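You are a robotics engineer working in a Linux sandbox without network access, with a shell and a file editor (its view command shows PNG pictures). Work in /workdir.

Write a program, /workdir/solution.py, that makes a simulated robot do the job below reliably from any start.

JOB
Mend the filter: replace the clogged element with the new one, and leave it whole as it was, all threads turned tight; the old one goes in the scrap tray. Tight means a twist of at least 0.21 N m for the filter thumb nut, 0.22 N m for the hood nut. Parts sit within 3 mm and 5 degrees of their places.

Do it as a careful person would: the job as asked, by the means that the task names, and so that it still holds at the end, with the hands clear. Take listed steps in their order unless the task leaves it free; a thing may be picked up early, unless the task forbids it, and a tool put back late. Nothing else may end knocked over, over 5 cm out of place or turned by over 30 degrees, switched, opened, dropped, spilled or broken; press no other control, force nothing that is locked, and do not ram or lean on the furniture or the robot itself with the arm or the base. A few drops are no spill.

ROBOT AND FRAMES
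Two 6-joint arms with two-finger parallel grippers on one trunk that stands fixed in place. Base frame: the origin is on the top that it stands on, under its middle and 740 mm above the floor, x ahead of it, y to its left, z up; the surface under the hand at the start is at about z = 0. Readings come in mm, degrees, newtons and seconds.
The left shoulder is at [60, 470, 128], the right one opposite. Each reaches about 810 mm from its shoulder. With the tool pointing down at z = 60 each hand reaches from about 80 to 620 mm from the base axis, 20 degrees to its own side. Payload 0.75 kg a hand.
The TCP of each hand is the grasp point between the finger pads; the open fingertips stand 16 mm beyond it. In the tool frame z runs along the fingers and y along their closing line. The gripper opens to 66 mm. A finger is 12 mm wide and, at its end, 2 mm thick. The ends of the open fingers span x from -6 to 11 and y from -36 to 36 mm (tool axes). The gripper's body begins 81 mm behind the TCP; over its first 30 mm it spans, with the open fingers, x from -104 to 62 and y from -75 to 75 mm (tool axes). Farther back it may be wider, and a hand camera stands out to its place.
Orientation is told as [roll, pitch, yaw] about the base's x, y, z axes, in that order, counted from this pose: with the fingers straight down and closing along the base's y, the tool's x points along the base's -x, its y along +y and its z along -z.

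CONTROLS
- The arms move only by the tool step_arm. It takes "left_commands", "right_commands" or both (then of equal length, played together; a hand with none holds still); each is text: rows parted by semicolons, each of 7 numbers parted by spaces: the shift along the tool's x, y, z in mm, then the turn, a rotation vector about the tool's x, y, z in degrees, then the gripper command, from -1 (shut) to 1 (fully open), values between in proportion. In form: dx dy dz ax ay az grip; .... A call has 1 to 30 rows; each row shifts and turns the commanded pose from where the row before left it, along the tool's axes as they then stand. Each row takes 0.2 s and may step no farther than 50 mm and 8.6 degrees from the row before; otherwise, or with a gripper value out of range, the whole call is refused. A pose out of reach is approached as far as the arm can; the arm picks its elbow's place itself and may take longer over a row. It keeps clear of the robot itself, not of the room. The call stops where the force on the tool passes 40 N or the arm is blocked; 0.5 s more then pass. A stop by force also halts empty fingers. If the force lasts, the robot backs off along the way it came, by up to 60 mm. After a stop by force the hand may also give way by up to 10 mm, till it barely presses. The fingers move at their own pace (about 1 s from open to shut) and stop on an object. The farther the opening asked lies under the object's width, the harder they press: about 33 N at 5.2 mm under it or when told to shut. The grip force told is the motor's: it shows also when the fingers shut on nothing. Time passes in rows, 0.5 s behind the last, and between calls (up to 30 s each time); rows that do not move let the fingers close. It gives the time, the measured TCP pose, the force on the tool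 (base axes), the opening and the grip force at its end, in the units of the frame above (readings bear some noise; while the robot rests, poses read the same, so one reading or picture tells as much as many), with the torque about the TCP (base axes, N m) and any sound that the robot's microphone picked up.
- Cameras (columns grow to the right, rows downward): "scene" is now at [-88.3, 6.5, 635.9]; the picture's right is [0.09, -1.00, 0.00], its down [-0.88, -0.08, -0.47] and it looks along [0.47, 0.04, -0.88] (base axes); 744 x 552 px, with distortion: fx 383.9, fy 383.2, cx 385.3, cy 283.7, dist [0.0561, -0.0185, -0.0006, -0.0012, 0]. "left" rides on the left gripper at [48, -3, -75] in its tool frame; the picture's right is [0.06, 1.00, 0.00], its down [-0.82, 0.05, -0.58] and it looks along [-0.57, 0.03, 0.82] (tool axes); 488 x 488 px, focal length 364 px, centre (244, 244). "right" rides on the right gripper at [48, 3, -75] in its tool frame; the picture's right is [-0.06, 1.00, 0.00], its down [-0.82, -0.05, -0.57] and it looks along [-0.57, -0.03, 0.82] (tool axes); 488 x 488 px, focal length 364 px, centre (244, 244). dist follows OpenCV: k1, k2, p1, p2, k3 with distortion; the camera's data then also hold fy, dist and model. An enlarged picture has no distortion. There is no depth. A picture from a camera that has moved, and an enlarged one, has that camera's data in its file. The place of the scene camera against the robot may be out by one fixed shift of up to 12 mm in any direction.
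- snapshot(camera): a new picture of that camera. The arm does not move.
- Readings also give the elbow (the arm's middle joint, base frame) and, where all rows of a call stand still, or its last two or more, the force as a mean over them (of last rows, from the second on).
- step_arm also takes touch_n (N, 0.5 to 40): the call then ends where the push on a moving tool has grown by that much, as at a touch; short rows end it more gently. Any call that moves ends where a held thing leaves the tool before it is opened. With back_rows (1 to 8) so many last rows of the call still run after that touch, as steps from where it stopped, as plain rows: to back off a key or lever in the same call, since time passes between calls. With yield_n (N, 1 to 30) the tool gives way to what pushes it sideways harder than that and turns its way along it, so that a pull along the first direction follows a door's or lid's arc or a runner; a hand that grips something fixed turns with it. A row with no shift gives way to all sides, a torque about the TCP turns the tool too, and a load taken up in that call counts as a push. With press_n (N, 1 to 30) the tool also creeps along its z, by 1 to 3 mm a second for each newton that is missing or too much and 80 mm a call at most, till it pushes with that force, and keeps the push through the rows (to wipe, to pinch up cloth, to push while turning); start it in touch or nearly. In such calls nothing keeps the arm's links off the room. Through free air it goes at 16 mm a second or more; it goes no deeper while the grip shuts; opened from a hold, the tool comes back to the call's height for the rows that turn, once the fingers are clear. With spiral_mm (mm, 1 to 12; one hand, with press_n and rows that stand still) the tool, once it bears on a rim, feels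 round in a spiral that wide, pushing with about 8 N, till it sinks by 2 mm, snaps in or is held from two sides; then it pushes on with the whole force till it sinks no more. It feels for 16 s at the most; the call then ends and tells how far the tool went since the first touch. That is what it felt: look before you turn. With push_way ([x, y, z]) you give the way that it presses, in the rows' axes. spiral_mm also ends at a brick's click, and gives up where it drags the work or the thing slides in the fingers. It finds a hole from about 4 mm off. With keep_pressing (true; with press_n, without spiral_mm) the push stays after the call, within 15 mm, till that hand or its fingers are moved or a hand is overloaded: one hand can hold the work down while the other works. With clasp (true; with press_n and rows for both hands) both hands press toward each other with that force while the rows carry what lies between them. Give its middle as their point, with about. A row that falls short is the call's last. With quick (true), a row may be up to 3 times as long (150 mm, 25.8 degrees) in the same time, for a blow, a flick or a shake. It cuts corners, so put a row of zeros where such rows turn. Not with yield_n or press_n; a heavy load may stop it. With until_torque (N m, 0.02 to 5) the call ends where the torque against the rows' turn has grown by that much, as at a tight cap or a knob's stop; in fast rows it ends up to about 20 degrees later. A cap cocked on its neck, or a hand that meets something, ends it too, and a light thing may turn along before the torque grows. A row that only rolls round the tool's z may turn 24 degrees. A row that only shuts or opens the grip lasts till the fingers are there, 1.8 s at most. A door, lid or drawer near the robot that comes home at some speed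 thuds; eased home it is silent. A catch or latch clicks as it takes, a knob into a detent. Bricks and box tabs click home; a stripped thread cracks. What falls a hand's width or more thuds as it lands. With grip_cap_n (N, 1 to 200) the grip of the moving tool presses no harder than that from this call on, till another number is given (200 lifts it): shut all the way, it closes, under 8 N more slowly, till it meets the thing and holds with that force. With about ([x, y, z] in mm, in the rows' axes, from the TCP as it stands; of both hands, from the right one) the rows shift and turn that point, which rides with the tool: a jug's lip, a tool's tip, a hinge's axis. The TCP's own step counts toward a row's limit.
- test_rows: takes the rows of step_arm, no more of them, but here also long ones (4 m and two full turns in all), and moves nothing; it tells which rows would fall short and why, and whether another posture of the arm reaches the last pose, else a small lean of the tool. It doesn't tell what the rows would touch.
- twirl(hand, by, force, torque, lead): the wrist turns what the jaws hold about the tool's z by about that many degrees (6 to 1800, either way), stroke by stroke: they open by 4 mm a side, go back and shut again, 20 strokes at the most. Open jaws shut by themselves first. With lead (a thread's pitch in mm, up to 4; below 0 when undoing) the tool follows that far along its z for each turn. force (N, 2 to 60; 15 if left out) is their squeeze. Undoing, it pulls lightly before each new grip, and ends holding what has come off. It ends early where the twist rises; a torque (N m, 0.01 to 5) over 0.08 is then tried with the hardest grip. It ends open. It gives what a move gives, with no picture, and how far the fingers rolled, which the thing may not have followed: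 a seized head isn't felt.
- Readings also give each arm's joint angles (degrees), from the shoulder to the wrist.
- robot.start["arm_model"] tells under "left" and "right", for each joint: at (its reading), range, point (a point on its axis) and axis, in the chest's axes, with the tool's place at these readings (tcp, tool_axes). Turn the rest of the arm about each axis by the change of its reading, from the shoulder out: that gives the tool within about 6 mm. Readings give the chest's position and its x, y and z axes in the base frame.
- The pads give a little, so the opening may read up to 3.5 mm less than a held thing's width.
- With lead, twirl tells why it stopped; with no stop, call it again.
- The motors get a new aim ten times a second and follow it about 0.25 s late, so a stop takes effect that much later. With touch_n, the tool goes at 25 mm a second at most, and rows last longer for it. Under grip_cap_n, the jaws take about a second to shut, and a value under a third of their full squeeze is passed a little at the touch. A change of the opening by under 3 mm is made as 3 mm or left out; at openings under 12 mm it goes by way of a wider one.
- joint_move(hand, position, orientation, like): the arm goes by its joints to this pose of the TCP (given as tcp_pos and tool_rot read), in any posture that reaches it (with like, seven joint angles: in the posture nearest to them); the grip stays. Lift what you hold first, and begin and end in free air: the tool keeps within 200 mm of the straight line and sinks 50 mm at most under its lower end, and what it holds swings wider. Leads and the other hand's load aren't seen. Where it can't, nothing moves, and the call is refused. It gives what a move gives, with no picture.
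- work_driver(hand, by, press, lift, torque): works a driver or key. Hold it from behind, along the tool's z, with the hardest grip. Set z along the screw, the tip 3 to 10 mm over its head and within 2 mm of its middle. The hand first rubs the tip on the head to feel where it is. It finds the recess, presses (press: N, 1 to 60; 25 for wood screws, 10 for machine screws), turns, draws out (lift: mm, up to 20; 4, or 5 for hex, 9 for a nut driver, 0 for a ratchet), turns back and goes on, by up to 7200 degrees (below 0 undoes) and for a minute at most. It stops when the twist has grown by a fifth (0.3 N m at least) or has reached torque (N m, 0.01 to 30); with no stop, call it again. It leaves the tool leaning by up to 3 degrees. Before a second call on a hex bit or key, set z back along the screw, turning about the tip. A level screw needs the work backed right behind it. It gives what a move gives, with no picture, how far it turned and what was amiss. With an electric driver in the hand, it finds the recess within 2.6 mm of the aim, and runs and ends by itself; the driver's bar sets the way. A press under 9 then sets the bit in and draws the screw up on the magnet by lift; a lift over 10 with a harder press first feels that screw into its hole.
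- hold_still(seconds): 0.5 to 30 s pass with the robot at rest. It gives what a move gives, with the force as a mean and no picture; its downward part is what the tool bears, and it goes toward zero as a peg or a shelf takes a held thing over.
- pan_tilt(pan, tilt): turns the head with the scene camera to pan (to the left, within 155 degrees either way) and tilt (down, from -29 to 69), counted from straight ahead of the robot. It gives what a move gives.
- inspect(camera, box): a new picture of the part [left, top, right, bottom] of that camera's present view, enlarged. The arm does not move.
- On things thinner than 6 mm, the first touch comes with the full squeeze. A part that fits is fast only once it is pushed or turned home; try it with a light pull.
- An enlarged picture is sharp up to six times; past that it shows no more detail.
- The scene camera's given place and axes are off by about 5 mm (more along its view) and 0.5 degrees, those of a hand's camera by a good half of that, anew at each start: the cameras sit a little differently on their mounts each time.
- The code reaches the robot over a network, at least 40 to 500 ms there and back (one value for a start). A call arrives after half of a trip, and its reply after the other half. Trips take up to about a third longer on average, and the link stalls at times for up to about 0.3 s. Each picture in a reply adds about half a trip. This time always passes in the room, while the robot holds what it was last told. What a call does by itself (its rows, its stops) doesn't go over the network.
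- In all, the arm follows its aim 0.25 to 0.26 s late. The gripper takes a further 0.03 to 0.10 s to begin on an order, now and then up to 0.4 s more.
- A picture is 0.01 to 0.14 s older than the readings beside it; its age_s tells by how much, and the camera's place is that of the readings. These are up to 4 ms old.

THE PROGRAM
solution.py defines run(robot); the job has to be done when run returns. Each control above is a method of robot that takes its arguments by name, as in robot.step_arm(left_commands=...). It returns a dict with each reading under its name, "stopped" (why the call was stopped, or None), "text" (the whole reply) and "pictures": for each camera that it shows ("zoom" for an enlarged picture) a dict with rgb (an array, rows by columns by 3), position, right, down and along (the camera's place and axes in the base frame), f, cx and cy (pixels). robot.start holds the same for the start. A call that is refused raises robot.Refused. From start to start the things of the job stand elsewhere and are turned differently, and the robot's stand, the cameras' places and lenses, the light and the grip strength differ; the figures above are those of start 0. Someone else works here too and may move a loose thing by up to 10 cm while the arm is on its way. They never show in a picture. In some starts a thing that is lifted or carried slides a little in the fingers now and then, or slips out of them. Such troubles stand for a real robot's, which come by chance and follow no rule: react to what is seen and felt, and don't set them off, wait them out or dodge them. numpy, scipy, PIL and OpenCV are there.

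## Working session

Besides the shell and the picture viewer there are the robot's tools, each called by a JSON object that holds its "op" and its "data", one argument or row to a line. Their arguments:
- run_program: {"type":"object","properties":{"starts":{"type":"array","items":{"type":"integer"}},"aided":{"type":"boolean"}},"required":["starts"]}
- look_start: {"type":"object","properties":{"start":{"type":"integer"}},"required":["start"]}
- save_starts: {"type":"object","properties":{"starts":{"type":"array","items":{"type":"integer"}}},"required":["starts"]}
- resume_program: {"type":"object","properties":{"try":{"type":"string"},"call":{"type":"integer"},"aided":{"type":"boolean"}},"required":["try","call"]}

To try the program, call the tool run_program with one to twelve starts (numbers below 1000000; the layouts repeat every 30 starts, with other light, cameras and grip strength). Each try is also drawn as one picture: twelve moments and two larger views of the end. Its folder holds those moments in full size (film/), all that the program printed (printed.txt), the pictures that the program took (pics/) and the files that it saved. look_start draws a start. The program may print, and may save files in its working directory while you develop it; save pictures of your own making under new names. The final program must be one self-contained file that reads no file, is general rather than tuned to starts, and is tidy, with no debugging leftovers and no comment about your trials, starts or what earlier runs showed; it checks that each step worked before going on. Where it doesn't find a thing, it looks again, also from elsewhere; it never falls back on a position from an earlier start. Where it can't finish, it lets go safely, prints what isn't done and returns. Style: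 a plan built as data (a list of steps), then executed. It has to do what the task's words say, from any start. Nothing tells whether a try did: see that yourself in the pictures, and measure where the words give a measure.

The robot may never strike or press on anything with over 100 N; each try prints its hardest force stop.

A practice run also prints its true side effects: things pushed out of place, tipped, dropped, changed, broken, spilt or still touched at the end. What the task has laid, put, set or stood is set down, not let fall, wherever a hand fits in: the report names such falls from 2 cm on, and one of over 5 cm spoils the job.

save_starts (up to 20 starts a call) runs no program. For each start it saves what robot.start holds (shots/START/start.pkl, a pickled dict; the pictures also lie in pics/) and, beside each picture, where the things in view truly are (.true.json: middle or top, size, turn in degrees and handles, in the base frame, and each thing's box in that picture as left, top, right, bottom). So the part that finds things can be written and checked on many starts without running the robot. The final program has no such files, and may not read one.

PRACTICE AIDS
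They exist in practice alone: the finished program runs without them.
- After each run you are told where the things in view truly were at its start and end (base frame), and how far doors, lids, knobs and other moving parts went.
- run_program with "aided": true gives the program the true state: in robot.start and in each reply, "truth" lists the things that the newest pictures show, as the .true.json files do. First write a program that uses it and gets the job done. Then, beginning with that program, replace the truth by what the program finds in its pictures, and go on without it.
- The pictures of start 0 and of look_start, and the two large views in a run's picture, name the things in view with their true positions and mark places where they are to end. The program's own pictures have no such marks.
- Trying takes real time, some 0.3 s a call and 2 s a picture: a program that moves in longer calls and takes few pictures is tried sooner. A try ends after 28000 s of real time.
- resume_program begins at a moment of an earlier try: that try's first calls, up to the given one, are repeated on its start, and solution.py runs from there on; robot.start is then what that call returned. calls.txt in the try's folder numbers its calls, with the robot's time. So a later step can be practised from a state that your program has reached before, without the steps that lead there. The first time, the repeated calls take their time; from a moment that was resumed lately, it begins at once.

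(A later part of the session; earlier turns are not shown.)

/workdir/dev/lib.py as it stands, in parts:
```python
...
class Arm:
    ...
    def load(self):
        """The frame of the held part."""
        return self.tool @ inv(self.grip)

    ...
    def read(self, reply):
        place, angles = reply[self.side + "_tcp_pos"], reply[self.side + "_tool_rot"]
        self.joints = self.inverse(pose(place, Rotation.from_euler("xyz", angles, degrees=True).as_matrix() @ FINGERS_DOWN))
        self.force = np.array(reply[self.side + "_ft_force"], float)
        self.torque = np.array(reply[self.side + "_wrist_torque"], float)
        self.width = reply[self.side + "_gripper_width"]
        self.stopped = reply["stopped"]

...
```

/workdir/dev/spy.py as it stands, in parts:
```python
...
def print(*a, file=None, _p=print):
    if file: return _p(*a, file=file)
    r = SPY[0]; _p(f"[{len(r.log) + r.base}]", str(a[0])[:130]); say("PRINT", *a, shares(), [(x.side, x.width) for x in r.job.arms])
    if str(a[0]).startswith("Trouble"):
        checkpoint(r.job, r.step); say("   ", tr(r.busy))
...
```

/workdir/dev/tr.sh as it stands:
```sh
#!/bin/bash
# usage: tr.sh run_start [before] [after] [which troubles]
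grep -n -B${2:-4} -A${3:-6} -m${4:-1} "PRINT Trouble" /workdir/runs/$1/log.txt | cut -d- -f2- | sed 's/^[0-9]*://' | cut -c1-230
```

```bash
cd /workdir/dev && ./tr.sh 029_start29 14 14 3 2>&1 | cut -c1-200 | head -120
```

```text
[332]   feel True F [-3.5  1.9 22.2] tw 0.03 load [395.5 330.3   1.2]
[336]   part [0.88] [394.7 329.8   1.6] true [390.0, 320.0] z0.0 tilt 0 yaw -51.0
[337] == scrap clogged element t 613.6
[343]   cal left 0.76 [-0.6 -0.1 -0.9] [-0.  -0.4 -0.1  1.4 -1.3 -0.7 -1.1 13.5 -0.8]
[343]   top clogged element [0.8] z 28.4 true [270.0, 50.0] z28.0 tilt 0 yaw -90.0
[351]   grasp left w 48.9 miss [-0.5  0.1 -1. ]
[355]   load [0.77] slid [-0.  -0.   0.5] [-0.  -0.4 -0. ] w 48.9 at [267.3  60.  171.1] true [266.0, 50.0] z170.0 tilt 0 yaw -90.0
[359]   load [0.71] slid [-0.  -0.   0.5] [-0.  -0.3 -0. ] w 48.9 at [264.3 307.6  58.6] true [261.0, 294.0] z58.0 tilt 0 yaw 10.0
[361]   shows_tray True 0.57 2497 0
[367]   feel True F [-3.8 -1.9 25.3] tw -0.07 load [266.2 305.7   3.9]
[371]   part [0.81] [265.  305.7   4.2] true [262.0, 292.0] z4.0 tilt 0 yaw 9.0
[372] == put_on new element t 673.9
[376]   part [0.71] [178.9 -71.6   0.4] true [177.0, -83.0] z0.0 tilt 0 yaw 22.0
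[380]     !! MOVED new element [177.0, -83.0, 23.0] -> [91.0, -115.0, 23.0] tilt 0
[380] PRINT Trouble: the new element is not where it was. [0.0] [('right', 65.9), ('left', 65.8)]
[380]     true [91.0, -115.0] z0.0 tilt 0 yaw 24.0
[390]   tray 1.00 [264.1 305.7] true [269.0, 298.0] z0.0 tilt 0 yaw -92.0
[409]   on table scene [0.96, 0.96, 0.95, 0.85, 0.85, 0.85, 0.84, 0.76, 0.76] {'charcoal cartridge': [134.0, 223.0, 0.0], 'baffle disc': [391.0, 332.0, 0.0], 'filter thumb nut': [123.0, 59.0, 0.0], 'c
[409]   survey {'hood nut': ([122.0, 132.0, 0.0], 0), 'filter hood': ([468.0, 609.0, 0.0], 0), 'filter thumb nut': ([123.0, 59.0, 0.0], 0), 'clamp disc': ([391.0, 227.0, 0.0], 0), 'charcoal cartridge'
[413]   part [0.84] [  90.9 -103.6    0.7] true [91.0, -115.0] z0.0 tilt 0 yaw 24.0
[417]   part [0.74] [  90.6 -103.1    0.8] true [91.0, -115.0] z0.0 tilt 0 yaw 24.0
[421]   grasp left w 47.3 miss [ 0.7 -0.1 -0.1]
[425]   load [0.76] slid [ 0.8 -0.  -0.4] [ 0.   0.1 -0. ] w 47.3 at [  89.9 -102.5   22.3] true [90.0, -114.0] z21.0 tilt 1 yaw 23.0
[431]   load [0.74] slid [ 0.8 -0.   2.1] [-0.2  1.5  0. ] w 47.3 at [269.6  61.  166.7] true [269.0, 50.0] z165.0 tilt 2 yaw 73.0
[431]   cal left 0.40 [0. 0. 0.] [-0.  -0.4 -0.1  1.4 -1.3 -0.7 -1.1 13.5 -0.8]
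[459]   feel True F [-2.5  2.6 20.3] tw -0.13 load [273.5  60.   28.6]
[463]   cal left 0.61 [-0.6  0.6  0.2] [-0.1 -0.4 -0.1  1.4 -1.4 -0.7 -2.2 13.6 -0.4]
[463]   top new element [0.81] z 28.9 true [270.0, 49.0] z28.0 tilt 0 yaw 72.0
[464] == put_on baffle disc t 800.4
-
[568]   grasp left w 38.8 miss [-1.1 -1.1  0.3]
[571]   load [0.82] slid [-0.3 -0.1  0.2] [ 0.2 -0.6  0. ] w 38.8 at [395.7 226.7  23.5] true [392.0, 216.0] z22.0 tilt 0 yaw -63.0
[576]   load [0.73] slid [-0.3 -0.1  0.1] [ 0.4 -0.2  0. ] w 38.8 at [268.   61.1 170.1] true [267.0, 49.0] z168.0 tilt 1 yaw -89.0
[576]   cal left 0.83 [0.6 0.2 0.2] [-0.2 -0.5 -0.1  1.5 -1.6 -0.8 -1.4 14.8 -0. ]
[588]   feel True F [ 6.5 -6.7 19. ] tw -0.01 load [273.4  61.4 103.6]
[592]   cal left 0.73 [ 0.1  0.1 -1. ] [-0.2 -0.5 -0.1  1.6 -1.6 -0.9 -1.3 15.  -0.8]
[592]   top clamp disc [0.88] z 102.6 true [270.0, 49.0] z102.0 tilt 0 yaw -89.0
[593] == put_on filter thumb nut t 984.4
[597]   part [0.9] [123.3  60.9  -1.3] true [121.0, 49.0] z0.0 tilt 0 yaw 20.0
[601]   part [0.92] [123.6  61.2  -0.7] true [121.0, 49.0] z0.0 tilt 0 yaw 20.0
[604]   grasp left w 26.2 miss [-0.3 -1.2  1.2]
[607]   load [0.98] slid [-1.9 -0.  -1.4] [-0.  -0.6 -0. ] w 26.2 at [122.5  58.4  21.5] true [120.0, 47.0] z22.0 tilt 0 yaw 21.0
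[609]     stopped: stopped in row 10 (left hand): the held thing left the tool; the commanded pose is now the measured one
[609]      heard: thud
[609] PRINT Trouble: the left arm was stopped (stopped in row 10 (left hand): the held thing left the tool; the commanded pose is now the measured one). [] [('right', 65.9), ('left', 0.0)]
[609]     true [120.0, 47.0] z22.0 tilt 0 yaw 21.0
[618]   tray 1.00 [264.1 305.6] true [269.0, 298.0] z0.0 tilt 0 yaw -92.0
[633]   on table scene [0.95, 0.87, 0.83, 0.83, 0.34, 0.31, 0.3, 0.29, 0.29] {'filter thumb nut': [-3.0, 80.0, 0.0], 'filter hood': [468.0, 609.0, 0.0], 'hood nut': [122.0, 132.0, 0.0], 'clogged eleme
[633]   survey {'hood nut': ([122.0, 132.0, 0.0], 0), 'filter hood': ([468.0, 609.0, 0.0], 0), 'clogged element': ([261.0, 303.0, 4.0], 0), 'filter thumb nut': ([-3.0, 80.0, 0.0], 0)} tray [264.1 305.
[633] PRINT Trouble: the filter thumb nut is out of reach. [] [('right', 65.9), ('left', 23.9)]
[633]     true [-3.0, 71.0] z0.0 tilt 0 yaw -90.0
[639]   tray 1.00 [264.7 306.6] true [269.0, 298.0] z0.0 tilt 0 yaw -92.0
[655]   on table scene [0.93, 0.87, 0.85, 0.84, 0.3, 0.29, 0.28, 0.27, 0.27] {'filter thumb nut': [-3.0, 80.0, 0.0], 'filter hood': [467.0, 607.0, 0.0], 'hood nut': [122.0, 132.0, 0.0], 'clogged eleme
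[655]   survey {'hood nut': ([122.0, 132.0, 0.0], 0), 'filter hood': ([467.0, 607.0, 0.0], 0), 'clogged element': ([261.0, 303.0, 4.0], 0), 'filter thumb nut': ([-3.0, 80.0, 0.0], 0)} tray [264.7 306.
[655] PRINT Trouble: the filter thumb nut is out of reach. [] [('right', 65.9), ('left', 48.0)]
[655]     true [-3.0, 71.0] z0.0 tilt 0 yaw -90.0
[661]   tray 1.00 [267.  308.7] true [269.0, 298.0] z0.0 tilt 0 yaw -92.0
[671]   on table scene [0.85, 0.82, 0.5, 0.47, 0.34, 0.3, 0.29, 0.27, 0.26] {'hood nut': [123.0, 133.0, 0.0], 'clogged element': [262.0, 304.0, 4.0]}
[671]   survey {'hood nut': ([123.0, 133.0, 0.0], 0), 'filter hood': ([467.0, 607.0, 0.0], 0), 'clogged element': ([262.0, 304.0, 4.0], 0), 'filter thumb nut': ([-3.0, 80.0, 0.0], 0)} tray [267.  308.
[671] PRINT Trouble: the filter thumb nut is out of reach. [] [('right', 65.9), ('left', 65.9)]
[671]     true [-3.0, 71.0] z0.0 tilt 0 yaw -90.0
[677]   tray 1.00 [263.4 305.3] true [269.0, 298.0] z0.0 tilt 0 yaw -92.0
[687]   on table scene [0.96, 0.88, 0.87, 0.87, 0.32, 0.31, 0.26, 0.25, 0.25] {'filter thumb nut': [-4.0, 79.0, 0.0], 'filter hood': [466.0, 606.0, 0.0], 'hood nut': [121.0, 131.0, 0.0], 'clogged elem
[687]   survey {'hood nut': ([121.0, 131.0, 0.0], 0), 'filter hood': ([466.0, 606.0, 0.0], 0), 'clogged element': ([260.0, 302.0, 4.0], 0), 'filter thumb nut': ([-4.0, 79.0, 0.0], 0)} tray [263.4 305.
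```

```bash
cd /workdir/dev && cat > slips.py <<'EOF'
import pickle,glob,sys,re
import numpy as np
for f in sorted(glob.glob('../runs/0*/log.pkl')):
    try: L=pickle.load(open(f,'rb'))
    except Exception: continue
    txt=open(f[:-3]+'txt').read() if glob.glob(f[:-3]+'txt') else ''
    for i,(n,k,r) in enumerate(L):
        if r.get('stopped') and 'left the tool' in r['stopped']:
            side='left' if 'left_commands' in k else 'right'
            j=i-1
            while j>0 and not (side+'_gripper_force' in L[j][2] and L[j][2][side+'_gripper_force']<5): j-=1
            g=L[j+1][2]
            steps=[(int(m[1]),m[2]) for m in re.finditer(r'\[(\d+)\] == (.*) t ',txt)]
            st=[s for c,s in steps if c<=i][-1:] 
            print(f[8:-8],i,st,'grasp',np.round(g.get(side+'_tcp_pos',[0])),'lost',np.round(r[side+'_tcp_pos']),'dt',round(r['clock']-g.get('clock',0),1))
EOF
python3 slips.py; grep -h "MOVED" ../runs/02[6-9]*/log.txt | cut -c1-140
```

```text
[345]     !! MOVED new element [271.0, -50.0, 189.0] -> [270.0, -50.0, 51.0] tilt 0
[384]     !! MOVED baffle disc [269.0, -49.0, 172.0] -> [270.0, -51.0, 78.0] tilt 0
[430]     !! MOVED charcoal cartridge [269.0, -50.0, 179.0] -> [270.0, -51.0, 92.0] tilt 0
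[474]     !! MOVED clamp disc [269.0, -52.0, 169.0] -> [270.0, -51.0, 107.0] tilt 0
[581]     !! MOVED filter thumb nut [270.0, -50.0, 125.0] -> [270.0, -50.0, 118.0] tilt 0
[635]     !! MOVED filter hood [269.0, -53.0, 232.0] -> [270.0, -49.0, 85.0] tilt 0
[367]     !! MOVED new element [219.0, 0.0, 189.0] -> [219.0, -1.0, 51.0] tilt 0
[410]     !! MOVED baffle disc [219.0, -2.0, 172.0] -> [220.0, -1.0, 78.0] tilt 0
[452]     !! MOVED charcoal cartridge [220.0, -2.0, 175.0] -> [220.0, -1.0, 92.0] tilt 0
[492]     !! MOVED clamp disc [219.0, -2.0, 171.0] -> [219.0, 0.0, 107.0] tilt 0
[595]     !! MOVED filter thumb nut [220.0, 0.0, 125.0] -> [220.0, 0.0, 118.0] tilt 0
[648]     !! MOVED filter hood [219.0, -3.0, 233.0] -> [220.0, 0.0, 85.0] tilt 0
[116]     !! MOVED hood nut [124.0, -82.0, 66.0] -> [124.0, -81.0, 10.0] tilt 0
[220]     !! MOVED filter thumb nut [215.0, -218.0, 61.0] -> [215.0, -216.0, 7.0] tilt 0
[246]     !! MOVED clamp disc [125.0, -173.0, 59.0] -> [125.0, -172.0, 5.0] tilt 0
[273]     !! MOVED charcoal cartridge [396.0, -215.0, 64.0] -> [398.0, -214.0, 10.0] tilt 0
[300]     !! MOVED baffle disc [292.0, -279.0, 58.0] -> [291.0, -275.0, 5.0] tilt 0
[103]     !! MOVED hood nut [270.0, -214.0, 65.0] -> [268.0, -212.0, 10.0] tilt 0
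[116]     !! MOVED hood nut [122.0, 124.0, 66.0] -> [125.0, 121.0, 10.0] tilt 0
[218]     !! MOVED filter thumb nut [166.0, 183.0, 63.0] -> [168.0, 183.0, 7.0] tilt 0
[246]     !! MOVED clamp disc [76.0, 199.0, 60.0] -> [78.0, 198.0, 5.0] tilt 0
[273]     !! MOVED charcoal cartridge [329.0, 382.0, 64.0] -> [332.0, 380.0, 10.0] tilt 0
[302]     !! MOVED baffle disc [183.0, 277.0, 59.0] -> [181.0, 274.0, 5.0] tilt 0
[125]     !! MOVED hood nut [115.0, 72.0, 62.0] -> [117.0, 71.0, 10.0] tilt 0
[233]     !! MOVED filter thumb nut [98.0, 147.0, 62.0] -> [99.0, 147.0, 7.0] tilt 0
[257]     !! MOVED clamp disc [69.0, 219.0, 58.0] -> [70.0, 221.0, 5.0] tilt 0
[287]     !! MOVED charcoal cartridge [339.0, 357.0, 64.0] -> [337.0, 357.0, 10.0] tilt 0
[313]     !! MOVED baffle disc [290.0, 448.0, 58.0] -> [290.0, 448.0, 5.0] tilt 0
[99]     !! MOVED hood nut [122.0, -133.0, 65.0] -> [122.0, -132.0, 10.0] tilt 0
[198]     !! MOVED filter thumb nut [271.0, -255.0, 60.0] -> [274.0, -255.0, 7.0] tilt 0
[226]     !! MOVED clamp disc [121.0, -226.0, 57.0] -> [125.0, -224.0, 5.0] tilt 0
[252]     !! MOVED charcoal cartridge [289.0, -345.0, 64.0] -> [290.0, -344.0, 10.0] tilt 0
[279]     !! MOVED baffle disc [378.0, -391.0, 59.0] -> [380.0, -388.0, 5.0] tilt 0
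[105]     !! MOVED hood nut [117.0, -132.0, 66.0] -> [116.0, -131.0, 10.0] tilt 0
[204]     !! MOVED filter thumb nut [239.0, -259.0, 62.0] -> [236.0, -257.0, 7.0] tilt 0
[229]     !! MOVED clamp disc [116.0, -225.0, 57.0] -> [117.0, -224.0, 5.0] tilt 0
[254]     !! MOVED charcoal cartridge [283.0, -331.0, 63.0] -> [284.0, -331.0, 10.0] tilt 0
[277]     !! MOVED baffle disc [340.0, -408.0, 57.0] -> [343.0, -407.0, 5.0] tilt 0
[106]     !! MOVED hood nut [84.0, -261.0, 63.0] -> [84.0, -262.0, 10.0] tilt 0
[214]     !! MOVED filter thumb nut [232.0, -343.0, 62.0] -> [232.0, -340.0, 7.0] tilt 0
[240]     !! MOVED clamp disc [304.0, -448.0, 58.0] -> [304.0, -446.0, 5.0] tilt 0
[268]     !! MOVED charcoal cartridge [440.0, -450.0, 62.0] -> [442.0, -447.0, 10.0] tilt 0
[293]     !! MOVED baffle disc [243.0, -521.0, 59.0] -> [244.0, -519.0, 5.0] tilt 0
[317]     !! MOVED clogged element [160.0, 77.0, 79.0] -> [162.0, 78.0, 27.0] tilt 0
[105]     !! MOVED hood nut [262.0, -221.0, 67.0] -> [263.0, -221.0, 10.0] tilt 0
[222]     !! MOVED filter thumb nut [97.0, -207.0, 62.0] -> [99.0, -207.0, 7.0] tilt 0
[250]     !! MOVED clamp disc [305.0, -418.0, 62.0] -> [306.0, -416.0, 5.0] tilt 0
[275]     !! MOVED charcoal cartridge [231.0, -327.0, 66.0] -> [232.0, -326.0, 10.0] tilt 0
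[305]     !! MOVED baffle disc [257.0, -510.0, 59.0] -> [260.0, -506.0, 5.0] tilt 0
[99]     !! MOVED hood nut [96.0, -221.0, 66.0] -> [97.0, -220.0, 10.0] tilt 0
[198]     !! MOVED filter thumb nut [203.0, -267.0, 64.0] -> [202.0, -266.0, 7.0] tilt 0
[226]     !! MOVED clamp disc [396.0, -479.0, 57.0] -> [397.0, -477.0, 5.0] tilt 0
[255]     !! MOVED charcoal cartridge [140.0, -282.0, 65.0] -> [140.0, -283.0, 10.0] tilt 0
[282]     !! MOVED baffle disc [307.0, -461.0, 59.0] -> [308.0, -462.0, 5.0] tilt 0
[109]     !! MOVED hood nut [260.0, -165.0, 64.0] -> [261.0, -163.0, 10.0] tilt 0
[202]     !! MOVED filter thumb nut [77.0, -136.0, 62.0] -> [78.0, -135.0, 7.0] tilt 0
[232]     !! MOVED clamp disc [201.0, -227.0, 59.0] -> [200.0, -224.0, 5.0] tilt 0
[262]     !! MOVED charcoal cartridge [109.0, -224.0, 65.0] -> [110.0, -223.0, 10.0] tilt 0
[288]     !! MOVED baffle disc [335.0, -225.0, 60.0] -> [337.0, -221.0, 5.0] tilt 0
[315]     !! MOVED clogged element [149.0, 157.0, 78.0] -> [152.0, 160.0, 27.0] tilt 0
[115]     !! MOVED hood nut [105.0, -162.0, 65.0] -> [104.0, -162.0, 10.0] tilt 0
[227]     !! MOVED filter thumb nut [319.0, -124.0, 60.0] -> [316.0, -121.0, 7.0] tilt 0
[252]     !! MOVED clamp disc [287.0, -195.0, 60.0] -> [285.0, -192.0, 5.0] tilt 0
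[277]     !! MOVED charcoal cartridge [213.0, -254.0, 66.0] -> [211.0, -252.0, 10.0] tilt 0
[302]     !! MOVED baffle disc [302.0, -283.0, 59.0] -> [302.0, -283.0, 5.0] tilt 0
[100]     !! MOVED hood nut [117.0, -131.0, 61.0] -> [118.0, -129.0, 10.0] tilt 0
[194]     !! MOVED filter thumb nut [264.0, -269.0, 62.0] -> [263.0, -267.0, 7.0] tilt 0
[271]     !! MOVED charcoal cartridge [71.0, -204.0, 61.0] -> [72.0, -204.0, 10.0] tilt 0
[271]     !! MOVED clamp disc [71.0, -205.0, 75.0] -> [73.0, -205.0, 25.0] tilt 0
[295]     !! MOVED baffle disc [278.0, -357.0, 57.0] -> [280.0, -355.0, 5.0] tilt 0
[393]     !! MOVED baffle disc [273.0, -347.0, 5.0] -> [195.0, -330.0, 5.0] tilt 0
[340]     !! MOVED new element [76.0, -226.0, 23.0] -> [0.0, -226.0, 23.0] tilt 0
[552]     !! MOVED filter hood [412.0, -588.0, 65.0] -> [416.0, -593.0, 65.0] tilt 0
[564]     !! MOVED filter hood [416.0, -593.0, 65.0] -> [420.0, -595.0, 65.0] tilt 0
[576]     !! MOVED filter hood [420.0, -595.0, 65.0] -> [429.0, -600.0, 65.0] tilt 0
[626]     !! MOVED new element [110.0, -205.0, 23.0] -> [28.0, -216.0, 23.0] tilt 0
[334]     !! MOVED scrap tray [160.0, 256.0, 15.0] -> [161.0, 252.0, 15.0] tilt 0
[698]     !! MOVED filter hood [447.0, -577.0, 65.0] -> [452.0, -580.0, 65.0] tilt 0
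[399]     !! MOVED baffle disc [284.0, -497.0, 5.0] -> [352.0, -554.0, 5.0] tilt 0
[380]     !! MOVED new element [177.0, -83.0, 23.0] -> [91.0, -115.0, 23.0] tilt 0
[622]     !! MOVED filter thumb nut [275.0, -205.0, 7.0] -> [277.0, -200.0, 7.0] tilt 0
[366]     !! MOVED new element [357.0, -164.0, 23.0] -> [292.0, -163.0, 23.0] tilt 0
[500]     !! MOVED clamp disc [328.0, -270.0, 5.0] -> [330.0, -356.0, 5.0] tilt 0Traceback (most recent call last):
  File "/workdir/dev/slips.py", line 7, in <module>
    for i,(n,k,r) in enumerate(L):
          ^^^^^^^
ValueError: too many values to unpack (expected 3)
```

```bash
cd /workdir/dev && ./tr.sh 029_start30 22 6 1 2>&1 | cut -c1-200 | head -60
```

```text
[799]   load [0.95] slid [-0.5 -0.1  0.5] [-0.5 -0.1 -0. ] w 34.8 at [279.5  -8.4 167. ] true [268.0, 3.0] z165.0 tilt 1 yaw -124.0
[799]   cal left 0.87 [-1.8  0.6 -0.6] [  0.3   0.   -0.    1.1   2.6   0.5  21.3 -10.9   2.5]
[805]   feel True F [  8.3 -20.6   9.7] tw 0.01 load [278.7 -10.3 158.4]
[811]   feel False F [-5.3 13.5 -5. ] tw -0.04 load [281.5  -8.2 171.8]
[815]   load [0.47] slid [ 4.3 -0.   1.7] [-0.4 -3.1 -0. ] w 34.2 at [279.  -12.8 169.2] true [269.0, -2.0] z163.0 tilt 19 yaw -141.0
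[815]   cal left 0.92 [-0.2  0.  -0.2] [  0.3  -0.   -0.    1.1   2.6   0.5  21.  -10.8   2. ]
[820]   feel True F [  5.9 -14.7   8.1] tw -0.02 load [278.   -9.8 151. ]
[827]   feel False F [-7.2 15.3 -7.4] tw -0.01 load [284.8  -6.3 163.8]
[834]   load [0.46] slid [ 5.1 -0.1  0.5] [-0.5 -2.  -0. ] w 34.0 at [281.9 -10.3 163.4] true [273.0, 2.0] z155.0 tilt 23 yaw -142.0
[834]   cal left 0.82 [-0.1  0.2 -0.2] [  0.3  -0.   -0.    1.    2.6   0.5  20.7 -10.6   1.7]
[844]   feel True F [  6.9 -13.1  14.3] tw -0.02 load [281.2 -10.5 156.1]
[849]   feel False F [-5.3 11.1 -8.1] tw -0.01 load [287.2 -10.3 169.1]
[854]   load [0.45] slid [ 4.9 -0.1  0.6] [-0.5 -2.4 -0. ] w 34.0 at [278.9 -10.3 167.1] true [270.0, 2.0] z159.0 tilt 22 yaw -142.0
[854]   cal left 0.84 [-0.   0.2  0.2] [  0.3  -0.   -0.    1.    2.6   0.5  20.6 -10.4   1.6]
[861]   feel True F [  9.3 -17.5   8.9] tw -0.00 load [277.3 -10.1 152. ]
[865]   feel False F [-8.4 17.  -7.7] tw 0.00 load [280.5 -11.6 163.5]
[875]   load [0.45] slid [ 4.9 -0.1  0.6] [-0.5 -2.5 -0. ] w 34.0 at [278.4  -8.2 161.5] true [269.0, 3.0] z154.0 tilt 21 yaw -141.0
[875]   cal left 0.82 [-0.1 -0.2 -0.1] [  0.3  -0.1  -0.    1.    2.6   0.5  20.5 -10.5   1.5]
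[881]   feel True F [  8.7 -16.8   8.8] tw -0.01 load [277.6  -9.6 151.7]
[885]   feel False F [-8.  17.2 -8.1] tw -0.03 load [280.3 -11.  165.1]
[892]   load [0.45, 0.9] slid [ 5.4 -0.1  1.1] [-0.9 -1.3 -0. ] w 34.0 at [280.1 -12.9 164.3] true [271.0, 2.0] z154.0 tilt 22 yaw -142.0
[892]   cal left 0.88 [-0.1 -0.1 -0.1] [  0.3  -0.1  -0.1   1.    2.6   0.5  20.3 -10.6   1.3]
[892] PRINT Trouble: the left arm does not reach. [] [('right', 50.5), ('left', 34.0)]
[892]     true [271.0, 2.0] z154.0 tilt 22 yaw -142.0
[901]   tray 1.00 [177.5 176.6] old true [168.0, 187.0] z0.0 tilt 0 yaw -63.0
[902]   on table scene [0.83] {'clogged element': [178.0, 178.0, 4.0]}
[902]   survey {'clogged element': ([178.0, 178.0, 4.0], 0)} tray [177.5 176.6] leaflet [528.3 -11.4]
[902] PRINT Trouble: the left arm does not reach. [] [('right', 65.5), ('left', 34.0)]
[902]     true [229.0, 534.0] z271.0 tilt 19 yaw 148.0
```

```bash
cd /workdir/dev && sed -i "s#'../runs/0\*/log.pkl'#'../runs/02[4-9]*/log.pkl'#" slips.py && python3 slips.py; python3 st.py 029 028 | grep -E "^(load|part|cal|z) " | cut -c1-150
```

```text
027_start11 113 ['set_aside filter hood'] grasp [266. -54. 155.] lost [266. -53. 184.] dt 2.3
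027_start12 311 ['scrap clogged element'] grasp [267.   1.  74.] lost [268.   2. 127.] dt 3.6
027_start21 204 ['set_aside clamp disc'] grasp [275. -97. 122.] lost [276. -97. 171.] dt 2.9
028_start26 190 ['set_aside filter thumb nut'] grasp [220. -54. 138.] lost [218. -55. 181.] dt 10.2
028_start3 689 ['put_on filter hood'] grasp [ 442. -576.  134.] lost [ 444. -577.  159.] dt 2.6
028_start7 229 ['set_aside clamp disc'] grasp [177. -60. 123.] lost [176. -59. 179.] dt 3.4
029_start29 608 ['put_on filter thumb nut'] grasp [127.  54.  16.] lost [126.  49. 187.] dt 8.4
029_start32 612 ['put_on filter thumb nut'] grasp [ 276. -206.   18.] lost [ 277. -204.   40.] dt 2.3
029_start39 261 ['set_aside clamp disc'] grasp [220.  -7. 120.] lost [222.  -6. 192.] dt 4.7
cal prepare None 196 [0.36 0.38 0.44 0.44] med 0.75 
cal put_on baffle disc 52 [0.64 0.65 0.66 0.67] med 0.74 
cal put_on charcoal cartridge 49 [0.59 0.65 0.66 0.67] med 0.74 
cal put_on clamp disc 53 [0.61 0.64 0.67 0.67] med 0.76 
cal put_on filter hood 53 [0. 0. 0. 0.] med 0.67 
cal put_on filter thumb nut 48 [0.64 0.64 0.64 0.65] med 0.74 
cal put_on hood nut 51 [0.62 0.65 0.66 0.67] med 0.77 
cal put_on new element 52 [0.23 0.28 0.38 0.4 ] med 0.7 
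cal scrap clogged element 27 [0.43 0.44 0.45 0.46] med 0.79 
cal set_aside baffle disc 24 [0.67 0.7  0.72 0.73] med 0.76 
cal set_aside charcoal cartridge 24 [0.63 0.69 0.7  0.71] med 0.77 
cal set_aside clamp disc 27 [0.72 0.72 0.74 0.74] med 0.8 
cal set_aside filter hood 24 [0.58 0.62 0.62 0.63] med 0.72 
cal set_aside filter thumb nut 26 [0.71 0.73 0.75 0.75] med 0.8 
cal set_aside hood nut 24 [0.75 0.75 0.78 0.78] med 0.82 
cal tighten filter thumb nut 46 [0.61 0.63 0.63 0.65] med 0.71 
cal tighten hood nut 42 [0.59 0.62 0.62 0.63] med 0.76 
load None 1 [0.92] med 0.92 
load baffle disc 103 [0.75 0.8  0.82 0.84] med 0.94 
load charcoal cartridge 97 [0.83 0.84 0.85 0.85] med 0.91 
load clamp disc 100 [0.58 0.65 0.66 0.68] med 0.84 
load clogged element 53 [0.52 0.64 0.68 0.69] med 0.77 
load filter hood 101 [0.72 0.72 0.72 0.73] med 0.82 
load filter thumb nut 99 [0.87 0.87 0.87 0.87] med 0.94 
load hood nut 100 [0.45 0.45 0.46 0.47] med 0.88 
load new element 52 [0.61 0.63 0.64 0.66] med 0.75 
part None 1 [0.89] med 0.89 
part baffle disc 76 [0.79 0.8  0.84 0.84] med 0.94 
part charcoal cartridge 72 [0.84 0.86 0.86 0.87] med 0.94 
part clamp disc 73 [0.56 0.6  0.61 0.63] med 0.73 
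part clogged element 32 [0.52 0.62 0.69 0.7 ] med 0.82 
part filter hood 70 [0.7  0.73 0.74 0.74] med 0.81 
part filter thumb nut 77 [0.79 0.81 0.82 0.82] med 0.92 
part hood nut 68 [0.73 0.74 0.75 0.76] med 0.81 
part new element 49 [0.68 0.7  0.7  0.71] med 0.79 
z put_on baffle disc 29 [-0.6 72.5 72.7 72.8] med 73.5 [115.7 116.  116.2]
z put_on charcoal cartridge 25 [81.9 81.9 82.  82. ] med 82.9 [ 83.6  83.9 154.7]
z put_on clamp disc 29 [101.4 101.7 101.8 102. ] med 102.9 [145.9 146.6 147.7]
z put_on filter hood 31 [19.9 19.9 20.  20.2] med 20.5 [46.2 46.3 46.7]
z put_on filter thumb nut 49 [ -0.5 116.1 116.7 117.2] med 118.8 [123.1 154.4 155.2]
z put_on hood nut 49 [151.  151.7 152.  155. ] med 157.0 [159.2 159.8 159.8]
z put_on new element 28 [27.8 28.4 28.6 28.6] med 29.1 [34.1 34.7 34.8]
```

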